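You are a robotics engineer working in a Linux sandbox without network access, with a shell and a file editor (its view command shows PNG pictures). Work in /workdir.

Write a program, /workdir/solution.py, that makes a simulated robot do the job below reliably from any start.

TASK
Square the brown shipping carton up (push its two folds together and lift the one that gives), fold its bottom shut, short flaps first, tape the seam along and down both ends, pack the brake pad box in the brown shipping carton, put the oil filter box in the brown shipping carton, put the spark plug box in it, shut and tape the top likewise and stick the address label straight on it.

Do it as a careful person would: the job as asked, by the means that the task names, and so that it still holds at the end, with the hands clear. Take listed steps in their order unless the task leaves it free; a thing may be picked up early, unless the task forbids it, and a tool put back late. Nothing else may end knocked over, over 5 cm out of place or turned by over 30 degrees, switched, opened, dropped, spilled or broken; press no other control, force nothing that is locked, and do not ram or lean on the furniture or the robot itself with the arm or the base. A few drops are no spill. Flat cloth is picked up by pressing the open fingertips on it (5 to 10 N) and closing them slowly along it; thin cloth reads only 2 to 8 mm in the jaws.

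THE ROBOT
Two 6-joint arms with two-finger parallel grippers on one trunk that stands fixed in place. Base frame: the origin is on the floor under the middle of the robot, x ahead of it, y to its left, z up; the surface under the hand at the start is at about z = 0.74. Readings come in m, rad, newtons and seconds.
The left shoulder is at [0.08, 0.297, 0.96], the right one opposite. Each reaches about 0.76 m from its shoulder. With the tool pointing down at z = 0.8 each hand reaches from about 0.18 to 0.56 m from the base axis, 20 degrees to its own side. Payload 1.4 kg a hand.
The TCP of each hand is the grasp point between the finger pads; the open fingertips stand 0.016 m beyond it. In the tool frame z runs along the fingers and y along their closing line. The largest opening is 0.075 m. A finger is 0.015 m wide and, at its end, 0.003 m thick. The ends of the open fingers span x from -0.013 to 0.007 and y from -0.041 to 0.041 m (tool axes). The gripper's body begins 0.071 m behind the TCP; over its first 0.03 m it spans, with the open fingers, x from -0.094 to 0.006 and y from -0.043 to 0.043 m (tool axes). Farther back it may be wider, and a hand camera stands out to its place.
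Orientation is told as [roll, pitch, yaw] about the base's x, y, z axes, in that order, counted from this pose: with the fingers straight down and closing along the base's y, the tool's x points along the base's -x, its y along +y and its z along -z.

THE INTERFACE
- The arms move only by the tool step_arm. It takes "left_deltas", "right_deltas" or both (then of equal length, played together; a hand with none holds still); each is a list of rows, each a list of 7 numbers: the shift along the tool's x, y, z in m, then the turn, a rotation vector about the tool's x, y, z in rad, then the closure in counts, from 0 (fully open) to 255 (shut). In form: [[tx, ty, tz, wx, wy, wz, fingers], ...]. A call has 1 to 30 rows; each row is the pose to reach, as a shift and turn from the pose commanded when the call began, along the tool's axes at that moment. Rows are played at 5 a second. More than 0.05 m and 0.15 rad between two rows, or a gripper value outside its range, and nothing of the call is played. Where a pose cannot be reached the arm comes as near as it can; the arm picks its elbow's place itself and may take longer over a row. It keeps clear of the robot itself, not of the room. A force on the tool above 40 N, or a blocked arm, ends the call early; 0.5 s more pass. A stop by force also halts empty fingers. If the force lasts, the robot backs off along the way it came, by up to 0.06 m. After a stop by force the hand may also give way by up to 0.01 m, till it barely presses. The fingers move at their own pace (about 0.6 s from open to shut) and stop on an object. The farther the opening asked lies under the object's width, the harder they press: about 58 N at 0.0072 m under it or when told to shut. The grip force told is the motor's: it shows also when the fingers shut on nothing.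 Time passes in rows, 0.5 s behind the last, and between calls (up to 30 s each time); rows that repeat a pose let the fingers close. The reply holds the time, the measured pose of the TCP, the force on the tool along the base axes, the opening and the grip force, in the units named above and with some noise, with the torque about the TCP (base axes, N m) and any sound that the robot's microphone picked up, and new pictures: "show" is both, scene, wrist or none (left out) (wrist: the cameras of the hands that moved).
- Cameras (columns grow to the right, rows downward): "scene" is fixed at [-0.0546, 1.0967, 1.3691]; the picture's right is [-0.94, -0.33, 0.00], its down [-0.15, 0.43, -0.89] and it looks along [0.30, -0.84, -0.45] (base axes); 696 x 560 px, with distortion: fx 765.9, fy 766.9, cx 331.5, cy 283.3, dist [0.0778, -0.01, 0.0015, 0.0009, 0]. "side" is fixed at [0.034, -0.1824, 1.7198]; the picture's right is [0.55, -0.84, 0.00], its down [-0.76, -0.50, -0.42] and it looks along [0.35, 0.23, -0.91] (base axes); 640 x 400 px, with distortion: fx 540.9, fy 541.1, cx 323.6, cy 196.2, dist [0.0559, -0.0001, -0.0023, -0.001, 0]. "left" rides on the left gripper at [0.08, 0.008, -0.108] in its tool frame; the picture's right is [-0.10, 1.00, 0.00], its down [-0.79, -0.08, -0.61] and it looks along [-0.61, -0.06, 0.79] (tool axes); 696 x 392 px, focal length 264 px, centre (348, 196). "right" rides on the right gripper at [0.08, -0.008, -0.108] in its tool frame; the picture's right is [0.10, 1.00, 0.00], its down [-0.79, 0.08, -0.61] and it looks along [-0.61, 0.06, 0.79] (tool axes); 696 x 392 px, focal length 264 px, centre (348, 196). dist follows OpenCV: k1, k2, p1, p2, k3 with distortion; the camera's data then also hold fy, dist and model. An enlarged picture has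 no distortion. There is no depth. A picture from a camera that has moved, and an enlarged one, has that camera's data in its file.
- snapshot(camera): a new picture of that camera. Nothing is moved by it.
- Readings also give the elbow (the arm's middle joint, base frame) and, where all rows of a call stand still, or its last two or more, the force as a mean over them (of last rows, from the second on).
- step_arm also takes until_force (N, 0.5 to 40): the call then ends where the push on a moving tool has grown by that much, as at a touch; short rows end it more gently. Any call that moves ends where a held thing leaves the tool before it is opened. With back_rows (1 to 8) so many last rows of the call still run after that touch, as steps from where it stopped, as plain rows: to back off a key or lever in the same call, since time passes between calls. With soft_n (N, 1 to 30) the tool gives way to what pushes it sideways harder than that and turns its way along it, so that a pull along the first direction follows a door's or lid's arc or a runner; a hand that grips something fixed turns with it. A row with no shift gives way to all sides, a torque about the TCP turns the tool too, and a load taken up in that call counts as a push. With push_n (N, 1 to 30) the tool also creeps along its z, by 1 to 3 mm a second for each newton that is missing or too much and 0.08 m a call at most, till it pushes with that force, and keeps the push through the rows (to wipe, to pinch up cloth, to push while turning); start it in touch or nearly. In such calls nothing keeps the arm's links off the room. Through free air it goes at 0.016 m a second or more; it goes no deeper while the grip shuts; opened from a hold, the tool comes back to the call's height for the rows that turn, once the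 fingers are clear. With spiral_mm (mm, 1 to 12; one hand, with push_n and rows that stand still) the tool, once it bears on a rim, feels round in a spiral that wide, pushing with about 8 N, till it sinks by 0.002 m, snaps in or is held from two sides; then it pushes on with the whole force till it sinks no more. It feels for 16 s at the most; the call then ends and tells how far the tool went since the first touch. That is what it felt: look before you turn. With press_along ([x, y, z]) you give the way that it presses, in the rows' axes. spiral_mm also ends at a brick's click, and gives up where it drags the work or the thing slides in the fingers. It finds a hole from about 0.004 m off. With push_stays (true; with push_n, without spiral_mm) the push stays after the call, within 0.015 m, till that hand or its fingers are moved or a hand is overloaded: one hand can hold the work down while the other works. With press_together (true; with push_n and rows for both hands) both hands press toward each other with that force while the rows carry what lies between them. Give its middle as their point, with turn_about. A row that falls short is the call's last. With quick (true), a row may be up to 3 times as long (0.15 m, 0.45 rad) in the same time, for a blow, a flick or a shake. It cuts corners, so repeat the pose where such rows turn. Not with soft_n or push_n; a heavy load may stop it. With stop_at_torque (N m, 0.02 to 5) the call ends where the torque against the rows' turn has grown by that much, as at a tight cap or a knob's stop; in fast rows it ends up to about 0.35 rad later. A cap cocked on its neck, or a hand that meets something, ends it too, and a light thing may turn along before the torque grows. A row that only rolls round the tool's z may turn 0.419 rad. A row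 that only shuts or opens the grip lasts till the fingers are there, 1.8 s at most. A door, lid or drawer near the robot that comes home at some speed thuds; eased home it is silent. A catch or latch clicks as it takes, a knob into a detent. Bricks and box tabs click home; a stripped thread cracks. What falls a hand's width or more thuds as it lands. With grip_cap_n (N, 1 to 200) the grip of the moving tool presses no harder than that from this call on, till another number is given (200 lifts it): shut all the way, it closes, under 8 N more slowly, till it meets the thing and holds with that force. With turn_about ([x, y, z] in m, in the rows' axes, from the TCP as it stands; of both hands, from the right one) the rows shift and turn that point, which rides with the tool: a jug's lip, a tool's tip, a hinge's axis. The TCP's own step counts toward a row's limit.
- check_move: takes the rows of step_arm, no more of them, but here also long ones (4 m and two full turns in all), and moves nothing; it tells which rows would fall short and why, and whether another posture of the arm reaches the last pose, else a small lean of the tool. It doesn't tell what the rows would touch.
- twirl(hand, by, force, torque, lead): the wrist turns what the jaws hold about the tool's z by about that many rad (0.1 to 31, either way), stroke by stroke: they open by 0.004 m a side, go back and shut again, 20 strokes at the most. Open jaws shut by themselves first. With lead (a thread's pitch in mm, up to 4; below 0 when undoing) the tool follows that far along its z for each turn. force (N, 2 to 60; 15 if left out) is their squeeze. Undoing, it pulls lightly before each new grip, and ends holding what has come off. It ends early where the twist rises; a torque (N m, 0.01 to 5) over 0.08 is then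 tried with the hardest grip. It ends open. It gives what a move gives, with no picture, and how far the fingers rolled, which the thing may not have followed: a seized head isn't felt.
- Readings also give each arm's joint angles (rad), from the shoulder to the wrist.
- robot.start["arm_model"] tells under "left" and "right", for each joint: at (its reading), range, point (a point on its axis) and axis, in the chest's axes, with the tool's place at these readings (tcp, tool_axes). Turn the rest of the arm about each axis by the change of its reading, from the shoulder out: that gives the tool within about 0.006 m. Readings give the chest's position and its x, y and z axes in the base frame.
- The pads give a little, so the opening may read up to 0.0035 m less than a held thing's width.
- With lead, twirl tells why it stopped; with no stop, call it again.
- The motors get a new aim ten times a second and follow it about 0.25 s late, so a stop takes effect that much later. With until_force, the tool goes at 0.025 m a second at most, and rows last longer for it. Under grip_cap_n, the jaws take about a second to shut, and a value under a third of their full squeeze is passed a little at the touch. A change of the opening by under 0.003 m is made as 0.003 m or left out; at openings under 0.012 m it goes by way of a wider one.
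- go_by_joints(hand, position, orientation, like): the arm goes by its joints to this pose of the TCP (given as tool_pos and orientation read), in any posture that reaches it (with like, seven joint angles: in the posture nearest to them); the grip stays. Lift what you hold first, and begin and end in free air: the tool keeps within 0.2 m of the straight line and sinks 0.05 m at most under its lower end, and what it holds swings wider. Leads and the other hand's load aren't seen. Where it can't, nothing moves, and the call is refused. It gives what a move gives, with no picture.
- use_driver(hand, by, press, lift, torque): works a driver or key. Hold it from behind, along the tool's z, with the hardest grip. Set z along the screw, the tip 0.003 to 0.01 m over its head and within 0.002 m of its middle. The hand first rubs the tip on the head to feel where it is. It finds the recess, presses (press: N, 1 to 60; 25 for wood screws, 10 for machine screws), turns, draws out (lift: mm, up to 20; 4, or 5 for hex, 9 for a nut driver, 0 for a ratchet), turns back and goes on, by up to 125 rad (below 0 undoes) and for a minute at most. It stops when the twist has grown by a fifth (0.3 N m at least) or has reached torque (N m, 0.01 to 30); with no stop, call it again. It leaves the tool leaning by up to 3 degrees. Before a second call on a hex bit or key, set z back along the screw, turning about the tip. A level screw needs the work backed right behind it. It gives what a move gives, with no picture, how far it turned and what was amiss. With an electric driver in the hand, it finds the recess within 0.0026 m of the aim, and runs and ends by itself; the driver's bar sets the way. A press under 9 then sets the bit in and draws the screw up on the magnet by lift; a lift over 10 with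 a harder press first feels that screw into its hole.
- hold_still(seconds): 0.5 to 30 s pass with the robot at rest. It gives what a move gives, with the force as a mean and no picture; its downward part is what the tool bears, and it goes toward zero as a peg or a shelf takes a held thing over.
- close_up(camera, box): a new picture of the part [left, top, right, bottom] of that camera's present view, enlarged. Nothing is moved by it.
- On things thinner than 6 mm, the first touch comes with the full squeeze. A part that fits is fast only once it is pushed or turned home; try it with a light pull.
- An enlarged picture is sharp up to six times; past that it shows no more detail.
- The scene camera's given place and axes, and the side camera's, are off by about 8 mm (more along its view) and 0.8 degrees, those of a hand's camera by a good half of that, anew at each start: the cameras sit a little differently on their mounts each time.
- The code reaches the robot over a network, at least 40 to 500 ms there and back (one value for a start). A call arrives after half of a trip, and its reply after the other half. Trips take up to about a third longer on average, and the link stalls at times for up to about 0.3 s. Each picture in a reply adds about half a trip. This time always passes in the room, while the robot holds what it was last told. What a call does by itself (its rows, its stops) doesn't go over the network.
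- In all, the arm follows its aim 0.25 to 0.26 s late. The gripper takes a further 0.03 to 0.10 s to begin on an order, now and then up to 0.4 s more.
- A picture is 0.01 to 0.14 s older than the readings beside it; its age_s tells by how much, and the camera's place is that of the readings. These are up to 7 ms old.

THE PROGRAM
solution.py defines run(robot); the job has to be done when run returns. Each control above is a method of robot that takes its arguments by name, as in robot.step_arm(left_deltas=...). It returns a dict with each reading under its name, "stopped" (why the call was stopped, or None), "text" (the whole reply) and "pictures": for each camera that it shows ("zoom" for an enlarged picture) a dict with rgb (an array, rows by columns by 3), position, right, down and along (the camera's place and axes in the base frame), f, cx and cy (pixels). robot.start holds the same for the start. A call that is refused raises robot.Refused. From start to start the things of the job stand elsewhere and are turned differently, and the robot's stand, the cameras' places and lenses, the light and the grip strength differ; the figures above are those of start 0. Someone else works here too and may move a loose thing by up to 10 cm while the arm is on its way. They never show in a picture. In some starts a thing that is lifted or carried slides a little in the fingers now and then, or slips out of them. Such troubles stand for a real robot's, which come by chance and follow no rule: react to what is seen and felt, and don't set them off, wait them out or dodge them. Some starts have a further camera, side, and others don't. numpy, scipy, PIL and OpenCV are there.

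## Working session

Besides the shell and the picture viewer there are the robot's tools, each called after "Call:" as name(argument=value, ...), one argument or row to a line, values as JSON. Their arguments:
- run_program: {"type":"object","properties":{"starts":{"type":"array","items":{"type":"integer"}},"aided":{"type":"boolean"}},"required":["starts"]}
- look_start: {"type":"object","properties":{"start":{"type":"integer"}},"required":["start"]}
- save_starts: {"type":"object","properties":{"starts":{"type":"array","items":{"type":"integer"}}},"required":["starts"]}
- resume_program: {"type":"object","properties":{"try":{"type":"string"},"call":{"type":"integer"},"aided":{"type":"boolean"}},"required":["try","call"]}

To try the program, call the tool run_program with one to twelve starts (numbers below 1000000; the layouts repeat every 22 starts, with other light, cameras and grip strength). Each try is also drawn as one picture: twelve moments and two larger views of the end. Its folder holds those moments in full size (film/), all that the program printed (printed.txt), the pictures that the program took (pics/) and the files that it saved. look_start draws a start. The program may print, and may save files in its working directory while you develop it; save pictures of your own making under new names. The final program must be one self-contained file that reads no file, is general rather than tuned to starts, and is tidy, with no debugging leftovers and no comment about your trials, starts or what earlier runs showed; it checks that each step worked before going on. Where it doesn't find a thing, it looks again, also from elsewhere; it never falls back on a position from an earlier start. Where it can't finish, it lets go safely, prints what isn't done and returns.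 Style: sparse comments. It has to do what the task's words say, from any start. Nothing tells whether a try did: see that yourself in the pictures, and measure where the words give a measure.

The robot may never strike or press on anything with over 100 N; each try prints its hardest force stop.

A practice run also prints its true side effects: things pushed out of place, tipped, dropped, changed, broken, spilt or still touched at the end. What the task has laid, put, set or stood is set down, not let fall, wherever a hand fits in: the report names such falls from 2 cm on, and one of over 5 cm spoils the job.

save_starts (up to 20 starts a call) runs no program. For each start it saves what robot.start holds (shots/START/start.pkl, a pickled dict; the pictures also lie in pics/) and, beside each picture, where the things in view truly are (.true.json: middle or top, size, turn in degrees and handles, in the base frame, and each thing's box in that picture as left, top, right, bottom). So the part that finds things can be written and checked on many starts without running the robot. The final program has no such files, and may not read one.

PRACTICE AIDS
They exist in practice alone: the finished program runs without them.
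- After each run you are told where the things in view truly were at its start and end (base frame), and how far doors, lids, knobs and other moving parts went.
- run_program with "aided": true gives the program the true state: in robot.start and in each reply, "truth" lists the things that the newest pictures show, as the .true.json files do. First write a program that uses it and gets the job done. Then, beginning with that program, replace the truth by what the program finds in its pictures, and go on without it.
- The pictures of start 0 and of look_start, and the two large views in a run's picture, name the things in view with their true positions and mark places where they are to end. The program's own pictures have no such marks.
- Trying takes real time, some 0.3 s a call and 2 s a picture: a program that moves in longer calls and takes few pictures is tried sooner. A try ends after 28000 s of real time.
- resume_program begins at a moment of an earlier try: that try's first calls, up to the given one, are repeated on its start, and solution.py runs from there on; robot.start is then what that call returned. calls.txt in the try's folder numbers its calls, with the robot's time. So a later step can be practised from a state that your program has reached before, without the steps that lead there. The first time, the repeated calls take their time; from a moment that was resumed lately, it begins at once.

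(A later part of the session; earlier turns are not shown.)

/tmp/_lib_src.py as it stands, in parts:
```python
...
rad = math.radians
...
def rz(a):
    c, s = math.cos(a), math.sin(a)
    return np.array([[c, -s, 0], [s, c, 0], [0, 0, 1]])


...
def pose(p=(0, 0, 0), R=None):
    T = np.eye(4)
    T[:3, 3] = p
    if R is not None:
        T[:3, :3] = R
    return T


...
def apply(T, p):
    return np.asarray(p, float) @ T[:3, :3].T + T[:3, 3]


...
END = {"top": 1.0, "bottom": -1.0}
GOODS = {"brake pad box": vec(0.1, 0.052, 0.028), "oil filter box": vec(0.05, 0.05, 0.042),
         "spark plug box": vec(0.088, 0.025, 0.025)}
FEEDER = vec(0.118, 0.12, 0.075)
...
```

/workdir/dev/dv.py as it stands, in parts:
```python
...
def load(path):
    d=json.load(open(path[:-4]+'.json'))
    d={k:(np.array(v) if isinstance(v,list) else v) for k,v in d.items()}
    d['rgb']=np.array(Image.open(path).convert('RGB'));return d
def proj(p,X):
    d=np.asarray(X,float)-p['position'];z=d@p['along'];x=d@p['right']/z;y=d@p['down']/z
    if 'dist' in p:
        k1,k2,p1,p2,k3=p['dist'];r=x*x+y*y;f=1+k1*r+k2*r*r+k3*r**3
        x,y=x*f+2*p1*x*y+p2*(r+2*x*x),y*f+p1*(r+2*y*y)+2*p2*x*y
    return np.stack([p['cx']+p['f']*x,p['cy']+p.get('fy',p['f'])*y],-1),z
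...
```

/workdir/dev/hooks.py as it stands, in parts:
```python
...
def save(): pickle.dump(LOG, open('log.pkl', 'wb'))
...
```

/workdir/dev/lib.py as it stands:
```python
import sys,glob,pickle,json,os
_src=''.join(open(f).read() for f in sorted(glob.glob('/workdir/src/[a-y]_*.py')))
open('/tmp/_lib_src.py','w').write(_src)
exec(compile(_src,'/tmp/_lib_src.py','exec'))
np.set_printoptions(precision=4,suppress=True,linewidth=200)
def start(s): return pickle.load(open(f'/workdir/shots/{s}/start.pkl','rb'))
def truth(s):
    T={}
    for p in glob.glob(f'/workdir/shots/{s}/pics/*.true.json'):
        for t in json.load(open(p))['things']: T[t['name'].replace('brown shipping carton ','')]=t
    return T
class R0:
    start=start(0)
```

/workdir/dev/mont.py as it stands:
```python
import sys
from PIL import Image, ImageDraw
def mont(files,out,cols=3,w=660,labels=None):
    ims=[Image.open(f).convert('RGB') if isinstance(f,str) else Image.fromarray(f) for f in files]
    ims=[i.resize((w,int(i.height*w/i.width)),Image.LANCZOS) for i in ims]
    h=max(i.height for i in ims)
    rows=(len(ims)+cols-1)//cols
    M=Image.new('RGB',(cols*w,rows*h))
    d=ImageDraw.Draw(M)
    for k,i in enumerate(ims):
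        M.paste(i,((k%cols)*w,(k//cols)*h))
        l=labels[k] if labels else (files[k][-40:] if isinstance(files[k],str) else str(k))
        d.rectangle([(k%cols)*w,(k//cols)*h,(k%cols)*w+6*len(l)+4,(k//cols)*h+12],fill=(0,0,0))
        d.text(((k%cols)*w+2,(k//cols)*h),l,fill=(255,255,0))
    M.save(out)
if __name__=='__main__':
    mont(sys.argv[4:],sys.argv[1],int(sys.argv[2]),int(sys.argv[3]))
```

```bash
cd /workdir/dev && python3 - <<'E'
import json
d=json.load(open('/workdir/shots/0/pics/000_left.true.json')); print(d.keys()); 
for t in d['things'][:3]: print(t)
print(json.load(open('/workdir/shots/0/pics/000_left.json')))
E
cat k0.py k1.py | head -50; ls ../runs/005_start21/pics | head -8
```

```text
dict_keys(['time_s', 'things'])
{'name': 'brown shipping carton', 'centre': [0.347, 0.117, 0.742], 'size': [0.21, 0.101, 0.004], 'yaw': -102.0, 'tilt': 0, 'foot_top_z': [0.74, 0.743]}
{'name': 'brake pad box', 'centre': [0.38, 0.292, 0.754], 'size': [0.1, 0.052, 0.028], 'yaw': 161.0, 'tilt': 0, 'foot_top_z': [0.74, 0.768], 'box': [347, 94, 400, 171]}
{'name': 'brown shipping carton inside', 'top': [0.303, 0.127, 0.818], 'size': [0.198, 0.138], 'yaw': -102.0}
{'position': [0.2156, 0.2718, 1.1046], 'right': [0.1014, 0.9948, 0.0113], 'down': [0.7848, -0.0869, 0.6137], 'along': [0.6115, -0.0534, -0.7894], 'f': 263.9, 'cx': 348.0, 'cy': 196.0, 'age_s': 0.043}
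import pickle, numpy as np
from scipy.spatial.transform import Rotation as Ro
np.set_printoptions(precision=4,suppress=True,linewidth=200)
def zero(m,q0):
    P=[np.array(p) for p in m['point']];A=[np.array(a,float) for a in m['axis']]
    tcp=np.array(m['tcp']);R=np.array(m['tool_axes']).T
    for i in range(6,-1,-1):
        if i==2: continue
        r=Ro.from_rotvec(A[i]/np.linalg.norm(A[i])*(q0[i]-m['at'][i])).as_matrix()
        for j in range(i+1,7):
            P[j]=P[i]+r@(P[j]-P[i]);A[j]=r@A[j]
        tcp=P[i]+r@(tcp-P[i]);R=r@R
    return np.array(P),np.array(A),tcp,R
for side in ['left','right']:
    out=[]
    for s in range(22):
        d=pickle.load(open(f'shots/{s}/start.pkl','rb'))
        out.append(zero(d['arm_model'][side],[0,0,0,np.pi/2,np.pi/2,np.pi/2,0]))
    for k in range(4):
        a=np.array([o[k] for o in out]);print(side,k);print(a.mean(0),'sd',a.std(0).max())
for s in range(6):
    d=pickle.load(open(f'shots/{s}/start.pkl','rb'))
    for side in ['left','right']:
        m=d['arm_model'][side];print(np.array(m['at'])-d[side+'_joint angles'],np.array(m['tcp'])+d['chest position']-d[side+'_tool_pos'], m['range']==d['arm_model']['left']['range'])
import pickle,sys
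sys.path.insert(0,'dev')
from kin import *
np.set_printoptions(precision=4,suppress=True,linewidth=200)
for s in range(4):
    d=pickle.load(open(f'shots/{s}/start.pkl','rb'))
    for side in SIDES:
        q=np.delete(d['arm_model'][side]['at'],2)
        T=links(side,q)[-1]
        R=Rotation.from_euler('xyz',d[side+'_orientation']).as_matrix()@DOWN_POSE
        print(T[:3,3]-d[side+'_tool_pos'],rotvec(R@T[:3,:3].T),solve(side,T)[0]-q)
rng=np.random.default_rng(0);bad=0
for i in range(2000):
    q=rng.uniform([-1.5,0,0.4,-1.5,.1,-2],[1.5,1.5,2.5,1.5,3,2])
    for side in SIDES:
        L=links(side,q)
        if (L[3]-BASE[side])@rz(joint_signs(side)*q[0])[:,0]<0.01: continue
        bad+=np.abs(solve(side,L[-1])[0]-q).max()>1e-6
print(bad)
000_left.json
000_left.png
000_right.json
000_right.png
000_scene.json
000_scene.png
000_side.json
000_side.png
```

```bash
cd /workdir/dev && cat > k2.py <<'E'
from lib import *
import dv
for s in range(22):
    row=[]
    for cam in ('left','right','scene','side'):
        f=f'/workdir/shots/{s}/pics/000_{cam}.png'
        if not os.path.exists(f): continue
        p=dv.load(f); E=[]
        for t in json.load(open(f[:-4]+'.true.json'))['things']:
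            if t['name'] in GOODS or t['name'] in('address label','label feeder'):
                if 'box' not in t: continue
                T=pose(t['centre'],rz(rad(t['yaw']))); c=apply(T,np.array(list(itertools.product((-.5,.5),repeat=3)))*t['size'])
                uv,_=dv.proj(p,c); b=np.r_[uv.min(0),uv.max(0)]; e=np.array(t['box'])-b
                if abs(e[0]-e[2])<5 and abs(e[1]-e[3])<5: E.append((e[:2]+e[2:])/2/p['f'])
        if E: row.append(f"{cam} {np.degrees(np.mean(E,0)).round(1)}")
    print(s,' '.join(row))
E
python3 k2.py
```

```text
0 left [-0.1  0.1] right [-2.3  1.7] scene [0.2 1.2] side [-0.1 -0. ]
1 left [ 0.9 -1.2] right [3.5 2.2] scene [-0.4 -0.4] side [-0.1  0.1]
2 left [-1.1 -0.5] right [5.6 1.5] scene [-0.1 -0.5] side [-0.1  0.1]
3 left [-3.4  0.3] right [1.1 1.5] scene [-0.7  1.1] side [-0.   0.1]
4 left [-1.1 -0.2] right [3.8 0.1] scene [-0.3  0.2] side [ 0.3 -0.1]
5 left [-0.8 -2.3] right [0.6 1.5] scene [0.9 0.3] side [-0.1  0.2]
6 left [-2.7 -0.6] scene [1.3 0.4] side [-0.1  0. ]
7 left [-0.3 -0.2] right [-1.2  0.5] scene [ 0.1 -0.7] side [-0.3  0.1]
8 left [ 1.6 -1.7] right [ 3.2 -0.2] scene [-0.1  0.1] side [-0.5  0.3]
9 left [ 1.5 -4. ] right [-0.2 -3.3] scene [ 0.2 -0.1] side [ 0. -0.]
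10 left [-1.   2.1] right [3.7 0.6] scene [-0.1  0.7] side [-0.5  0.1]
11 left [-1.6 -4.3] right [-0.8 -0.2] scene [0.2 0.4] side [ 0.1 -0.4]
12 left [ 0.5 -0.4] right [0.6 2.7] scene [-1.2  0.2] side [-0.3 -0.1]
13 left [-1.1  1.2] right [ 0.9 -0.9] scene [-0.1 -0.3] side [-0.2 -0.3]
14 left [ 2.1 -3.4] right [0.9 4. ] scene [ 0.6 -0.2] side [ 0.  -0.2]
15 left [-0.7 -0.2] right [1.7 2.6] scene [0.  0.2] side [-0.2 -0.3]
16 left [-2.4  0.2] right [-1.3  0.3] scene [-0.4  0.8] side [0.3 0.4]
17 left [4.1 1.3] right [3.1 2.3] scene [-0.2 -0.1] side [-0.8 -0.5]
18 left [-0.4 -0.1] right [ 1.9 -0.8] scene [-0.7 -0.8] side [-0.1 -0.3]
19 left [-2.  -1.6] right [ 1.9 -0.8] scene [-0.2  0.4] side [ 0.6 -0.3]
20 left [2.  0.1] right [-0.   4.7] scene [-0.4  0.8] side [-0.1 -0.2]
21 right [3.4 3.9] scene [-0.6  0.7] side [0.4 0.2]
```

```bash
cd /workdir && ls runs/005_start21 runs/005_start21/pics | tr '\n' ' '; cat dev/e4.py dev/e5.py | head -40; python3 dev/mont.py /tmp/m.png 4 400 $(ls runs/005_start21/pics/*{left,right}.png | head -24)
```

```text
runs/005_start21: calls.txt film film.png log.pkl pics printed.txt solution.py  runs/005_start21/pics: 000_left.json 000_left.png 000_right.json 000_right.png 000_scene.json 000_scene.png 000_side.json 000_side.png 030_right.json 030_right.png 032_right.json 032_right.png 033_right.json 033_right.png 035_right.json 035_right.png 036_right.json 036_right.png 037_right.json 037_right.png 039_right.json 039_right.png 040_right.json 040_right.png 041_right.json 041_right.png 043_right.json 043_right.png 044_right.json 044_right.png 045_right.json 045_right.png 048_left.json 048_left.png 050_left.json 050_left.png 051_left.json 051_left.png 052_left.json 052_left.png 054_left.json 054_left.png 055_left.json 055_left.png 056_left.json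 056_left.png 058_left.json 058_left.png 059_left.json 059_left.png 060_left.json 060_left.png 062_left.json 062_left.png 063_left.json 063_left.png def run(robot):
    b=Bot(robot)
    b.move(left=shifted(b.cmd['left'],vec(-0.01,0.03,0.01)),speed=0.01)
    b.state('left off')
    b.move(left=shifted(b.cmd['left'],vec(-0.03,0.05,0.1)),right=shifted(b.cmd['right'],vec(-0.03,-0.1,0.03)),speed=0.01)
    b.state('free')
    b.call('hold_still',seconds=20)
    b.state('20s')
    b.jump('left',pose((0.27,0.28,0.92),down(0,0.3)))
    b.jump('right',pose((0.27,-0.28,0.92),down(0,0.3)))
    b.state('clear')
    C=b.carton()
    RL=rx(rad(-10))@down(rad(-15),rad(0))
    # pin on top of the wall's lower right corner is not possible: press on the back wall above the right wall instead
    for c in ('scene','side'): b.call('close_up',camera=c,box={'scene':[200,150,520,410],'side':[200,100,520,300]}[c])
    b.save()
def run(robot):
    b=Bot(robot)
    b.jump('right',pose((0.25,-0.05,1.0),down(0.5,0)))
    b.state()
    g=b.truth['red tape gun']; c=vec(*g['centre']);print(g)
    def zoom(cam,pt,size):
        p=robot.start['pictures'][cam]
        d=pt-p['position'];z=d@p['along'];u=p['cx']+p['f']*(d@p['right'])/z;v=p['cy']+p['f']*(d@p['down'])/z
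        w=size*p['f']/z
        h=w*p['rgb'].shape[0]/p['rgb'].shape[1]
        try: b.call('close_up',camera=cam,box=[int(max(0,u-w)),int(max(0,v-h)),int(min(p['rgb'].shape[1],u+w)),int(min(p['rgb'].shape[0],v+h))])
        except robot.Refused as e: print(e)
    for cam in ['scene','side']:
        zoom(cam,c,0.23)
        zoom(cam,c+vec(0.11,0,0),0.08)
    b.save()
```

View /tmp/m.png

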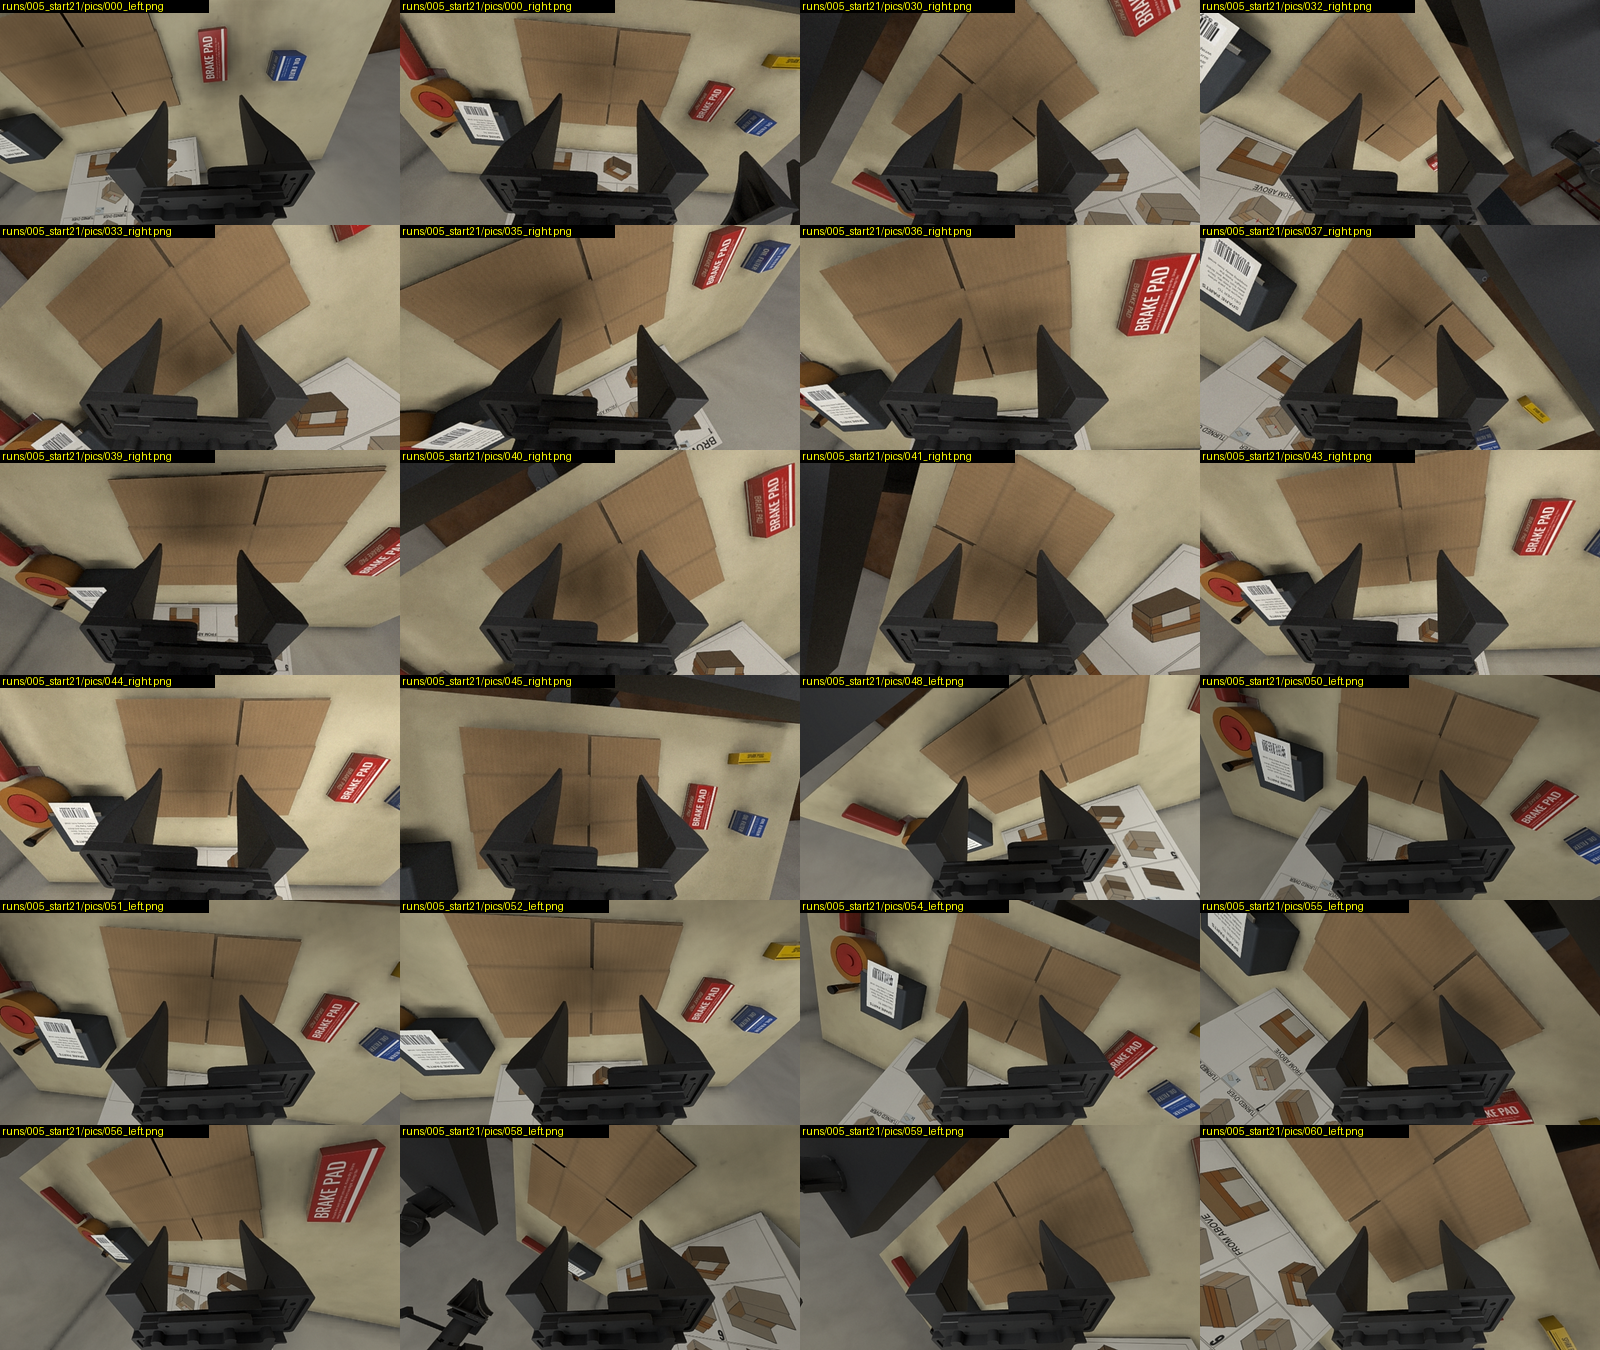

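```bash
cd /workdir/dev && cat > v1.py <<'E'
from lib import *
import dv
from PIL import Image
# chroma histograms per picture
files=[f'/workdir/shots/{s}/pics/000_{c}.png' for s in (0,1,2,3,4,5) for c in ('scene','side','left','right')]
files=files[:16]+sorted(glob.glob('/workdir/runs/005_start21/pics/0[34]*right.png'))[:8]
tiles=[]
for f in files:
    im=np.array(Image.open(f).convert('RGB')).astype('f4'); b=cv2.GaussianBlur(im,(0,0),1.0); l=np.log(b+3)
    u=(l[...,0]-l[...,1]).ravel(); v=(l[...,2]-l[...,1]).ravel()
    iu=np.clip(((u+0.6)/2.0*250).astype(int),0,249); iv=np.clip(((0.8-v)/2.0*250).astype(int),0,249)
    n=np.zeros((250,250)); c=np.zeros((250,250,3)); np.add.at(n,(iv,iu),1); np.add.at(c,(iv,iu),b.reshape(-1,3))
    t=(c/np.maximum(n,1)[...,None]); a=np.clip(np.log(1+n)/4,0,1)[...,None]; t=t*a*1.2+(1-a)*np.array([0,60,0])
    t[100,::4]=255; t[::4,75]=255
    t=np.clip(t,0,255).astype('u1').copy(); cv2.putText(t,f.split('/')[-3][-8:]+f.split('/')[-1][:-4],(2,12),0,0.4,(255,255,255)); tiles.append(t)
Image.fromarray(np.vstack([np.hstack(tiles[i:i+6]) for i in range(0,24,6)])).save('/tmp/m.png')
E
python3 v1.py
```

```text
(no output)
```

View /tmp/m.png

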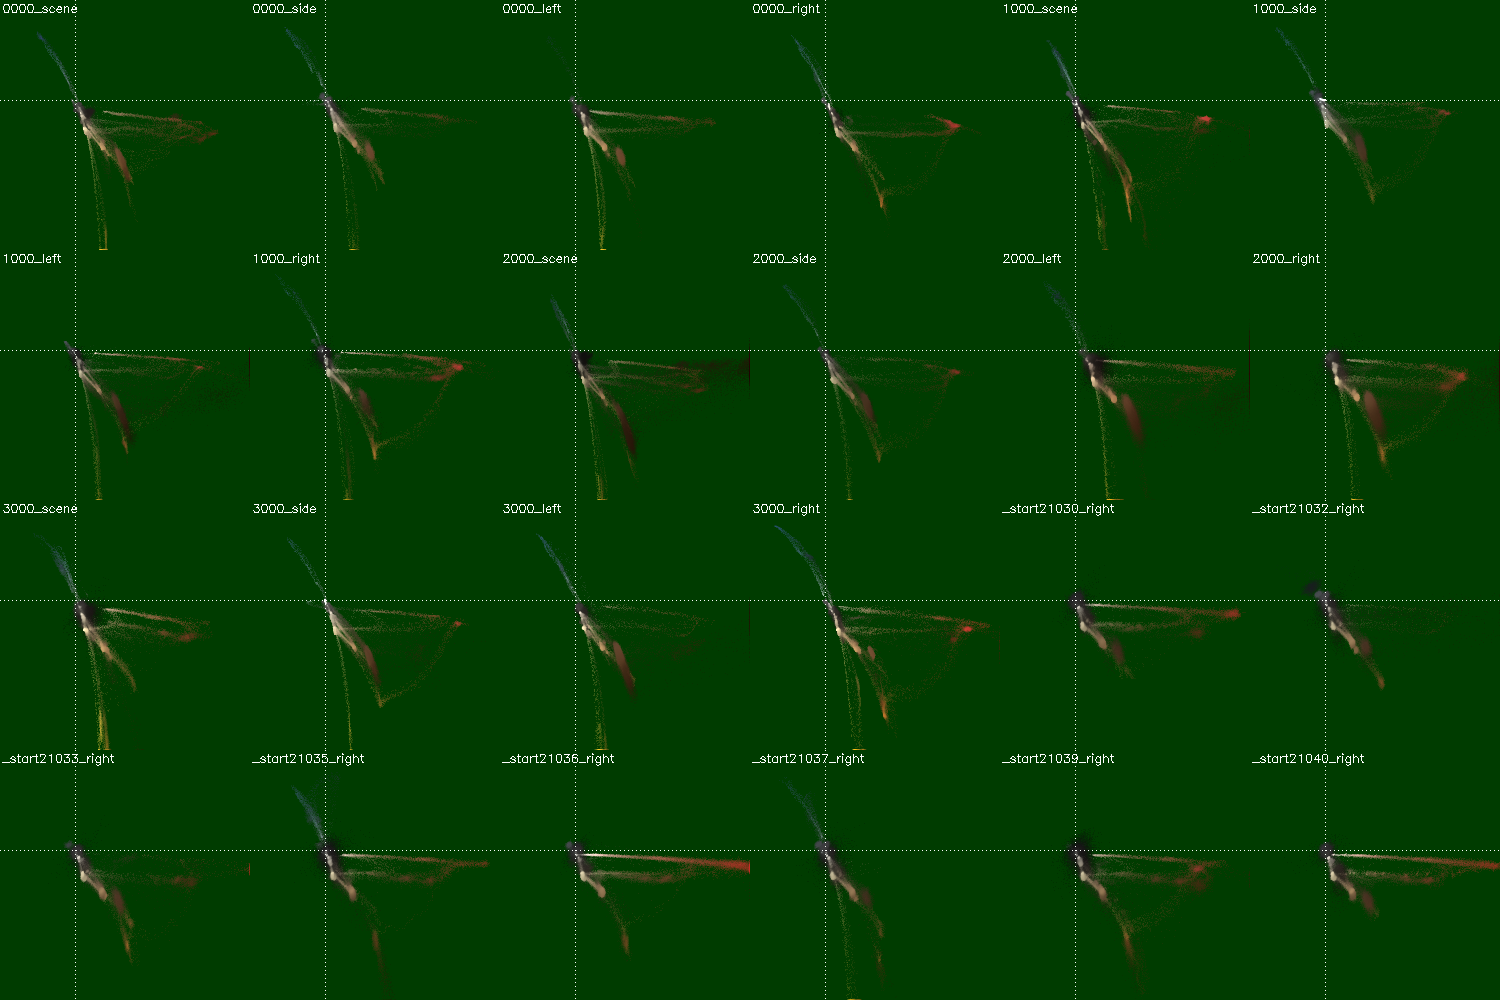

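```bash
cd /workdir
cd dev && cat > v2.py <<'E'
from lib import *
import dv
# class colours relative to the table, from the side/scene cameras with true poses
out={}
for s in range(22):
  T=truth(s)
  for cam in ('side','scene'):
    f=f'/workdir/shots/{s}/pics/000_{cam}.png'
    if not os.path.exists(f): continue
    p=dv.load(f); l=np.log(cv2.GaussianBlur(p['rgb'].astype('f4'),(0,0),1.0)+3); c=np.dstack([l[...,0]-l[...,1],l[...,2]-l[...,1],l[...,1]])
    sel=c[(c[...,2]>4.5)&(c[...,1]<-0.12)&(c[...,0]<-0.6*c[...,1])&(c[...,1]>-0.5)]
    m=np.median(sel,0)
    for _ in range(4): m=np.median(sel[np.linalg.norm(sel[:,:2]-m[:2],axis=1)<0.05],0)
    out.setdefault('table',[]).append(m)
    seen={t['name'].replace('brown shipping carton ',''):t for t in json.load(open(f[:-4]+'.true.json'))['things']}
    for n in ('back wall','back top flap','left top flap','label feeder','address label','brake pad box','oil filter box','spark plug box'):
        if n in seen and 'box' in seen[n]:
            b=seen[n]['box']; q=c[b[1]:b[3],b[0]:b[2]].reshape(-1,3)
            q=q[np.linalg.norm(q[:,:2]-m[:2],axis=1)>0.1]
            if len(q)>20: out.setdefault(n,[]).append(np.median(q,0)-m)
for k,v in out.items():
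    v=np.array(v); print(k,len(v),np.median(v,0),np.percentile(v,5,0),np.percentile(v,95,0))
for s in (0,5): print({k:(v.get('size'),v.get('centre'),v.get('yaw')) for k,v in truth(s).items() if 'flap' not in k and 'wall' not in k})
E
python3 v2.py
```

```text
table 44 [ 0.0729 -0.2174  5.0219] [ 0.0284 -0.2793  4.8942] [ 0.1361 -0.139   5.1675]
back wall 42 [ 0.1554 -0.132  -0.4067] [ 0.1393 -0.2509 -0.5684] [ 0.1766 -0.1082 -0.2861]
left top flap 44 [ 0.1484 -0.1268 -0.2946] [ 0.1315 -0.2469 -0.3949] [ 0.1694 -0.1162 -0.1411]
label feeder 26 [-0.0581  0.1775 -0.6544] [-0.0681 -0.055  -1.3255] [0.0045 0.1973 0.1144]
address label 44 [-0.0542  0.1751  0.0536] [-0.0613  0.1011 -0.8216] [-0.0494  0.1903  0.2225]
brake pad box 44 [ 0.4662  0.0861 -0.668 ] [ 0.1916 -0.1028 -0.9232] [ 0.6229  0.1754 -0.378 ]
oil filter box 43 [-0.1766  0.4796 -0.6258] [-0.2439  0.2714 -1.0297] [-0.0931  0.5861 -0.3642]
spark plug box 42 [ 0.1204 -0.7415 -0.2207] [ 0.0443 -0.9446 -0.5385] [ 0.1564 -0.1593  0.0245]
back top flap 39 [ 0.1545 -0.132  -0.3716] [ 0.1173 -0.2399 -0.5358] [ 0.1719 -0.0705 -0.2098]
{'brown shipping carton': ([0.21, 0.101, 0.004], [0.347, 0.117, 0.742], -102.0), 'brake pad box': ([0.1, 0.052, 0.028], [0.38, 0.292, 0.754], 161.0), 'inside': ([0.198, 0.138], None, -102.0), 'oil filter box': ([0.05, 0.05, 0.042], [0.512, 0.064, 0.761], 162.0), 'spark plug box': ([0.088, 0.025, 0.025], [0.313, 0.41, 0.752], -6.0), 'address label': ([0.076, 0.114, 0.0], [0.369, -0.284, 0.815], -101.0), 'label feeder': ([0.12, 0.118, 0.075], [0.395, -0.289, 0.777], -101.0), 'red tape gun': ([0.307, 0.125, 0.058], [0.435, -0.469, 0.769], 1.0)}
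{'brown shipping carton': ([0.21, 0.101, 0.004], [0.378, 0.035, 0.742], -83.0), 'brake pad box': ([0.1, 0.052, 0.028], [0.407, 0.219, 0.754], 141.0), 'inside': ([0.198, 0.138], None, -83.0), 'oil filter box': ([0.05, 0.05, 0.042], [0.606, 0.286, 0.761], 99.0), 'spark plug box': ([0.088, 0.025, 0.025], [0.267, 0.338, 0.752], 69.0), 'address label': ([0.076, 0.114, 0.0], [0.509, -0.316, 0.815], -98.0), 'leaflet': ([0.42, 0.193, 0.265], [0.653, -0.007, 0.873], -87.0), 'label feeder': ([0.12, 0.118, 0.075], [0.534, -0.319, 0.777], -98.0)}
```

```bash
cd /workdir/dev && python3 - <<'E'
from lib import *
for s in range(22):
    T=truth(s); f=lambda n:(np.round(T[n]['centre'][:2],2).tolist(),T[n]['yaw']) if n in T else None
    print(s,'leaf',f('leaflet'),'feed',f('label feeder'),'gun',(np.round(T['red tape gun']['handles'][0][:2],2).tolist(),T['red tape gun']['yaw']) if 'red tape gun' in T else None)
E
grep -h "leaflet" -r ../runs/*/printed.txt | head -3; ls ../runs/*/pics/*zoom.png | head -30 | tr '\n' ' '
```

```text
0 leaf None feed ([0.4, -0.29], -101.0) gun ([0.34, -0.49], 1.0)
1 leaf None feed None gun None
2 leaf None feed None gun None
3 leaf ([0.75, -0.2], -97.0) feed ([0.5, -0.43], -97.0) gun None
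4 leaf None feed ([0.44, -0.25], -82.0) gun None
5 leaf ([0.65, -0.01], -87.0) feed ([0.53, -0.32], -98.0) gun None
6 leaf None feed ([0.72, -0.32], -84.0) gun None
7 leaf None feed ([0.51, -0.37], -84.0) gun None
8 leaf None feed ([0.48, -0.35], -79.0) gun None
9 leaf None feed ([0.53, -0.39], -91.0) gun ([0.35, -0.55], 1.0)
10 leaf None feed None gun None
11 leaf None feed None gun None
12 leaf None feed None gun None
13 leaf None feed None gun None
14 leaf ([0.66, -0.21], -94.0) feed ([0.41, -0.37], -107.0) gun None
15 leaf None feed ([0.52, -0.35], -93.0) gun None
16 leaf None feed ([0.53, -0.28], -91.0) gun None
17 leaf None feed None gun None
18 leaf None feed ([0.64, -0.3], -77.0) gun None
19 leaf None feed None gun None
20 leaf None feed None gun None
21 leaf ([0.7, -0.06], -87.0) feed ([0.49, -0.33], -87.0) gun None
../runs/003_start1/pics/001_zoom.png ../runs/003_start1/pics/002_zoom.png ../runs/003_start1/pics/003_zoom.png ../runs/003_start1/pics/004_zoom.png ../runs/003_start1/pics/005_zoom.png ../runs/003_start1/pics/006_zoom.png ../runs/003_start1/pics/007_zoom.png ../runs/003_start1/pics/008_zoom.png ../runs/003_start1/pics/009_zoom.png ../runs/004_start0/pics/003_zoom.png ../runs/004_start0/pics/006_zoom.png ../runs/004_start0/pics/010_zoom.png ../runs/004_start0/pics/013_zoom.png ../runs/004_start0/pics/017_zoom.png ../runs/004_start0/pics/019_zoom.png ../runs/004_start0/pics/021_zoom.png ../runs/004_start0/pics/023_zoom.png ../runs/004_start0/pics/025_zoom.png ../runs/008_start21/pics/069_zoom.png ../runs/008_start21/pics/070_zoom.png ../runs/010_start0/pics/029_zoom.png ../runs/011_start0/pics/025_zoom.png ../runs/011_start0/pics/029_zoom.png ../runs/011_start0/pics/032_zoom.png ../runs/011_start0/pics/035_zoom.png ../runs/011_start0/pics/039_zoom.png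 ../runs/011_start0/pics/042_zoom.png ../runs/011_start0/pics/046_zoom.png ../runs/011_start0/pics/051_zoom.png ../runs/011_start0/pics/055_zoom.png 
```

```bash
cd /workdir && python3 dev/mont.py /tmp/m.png 3 520 runs/003_start1/pics/001_zoom.png runs/004_start0/pics/003_zoom.png runs/004_start0/pics/006_zoom.png runs/008_start21/pics/069_zoom.png runs/008_start21/pics/070_zoom.png runs/011_start0/pics/025_zoom.png runs/011_start0/pics/029_zoom.png runs/031_start13/pics/158_right.png runs/031_start13/pics/179_right.png; cat runs/003_start1/pics/001_zoom.json
```

```text
{"position": [-0.0489, -0.8246, 1.1073], "right": [0.7966, -0.6045, 0.0], "down": [-0.172, -0.2266, -0.9587], "along": [0.5795, 0.7637, -0.2845], "f": 1490.4, "cx": -2.9, "cy": 335.7, "age_s": 0.029}
```

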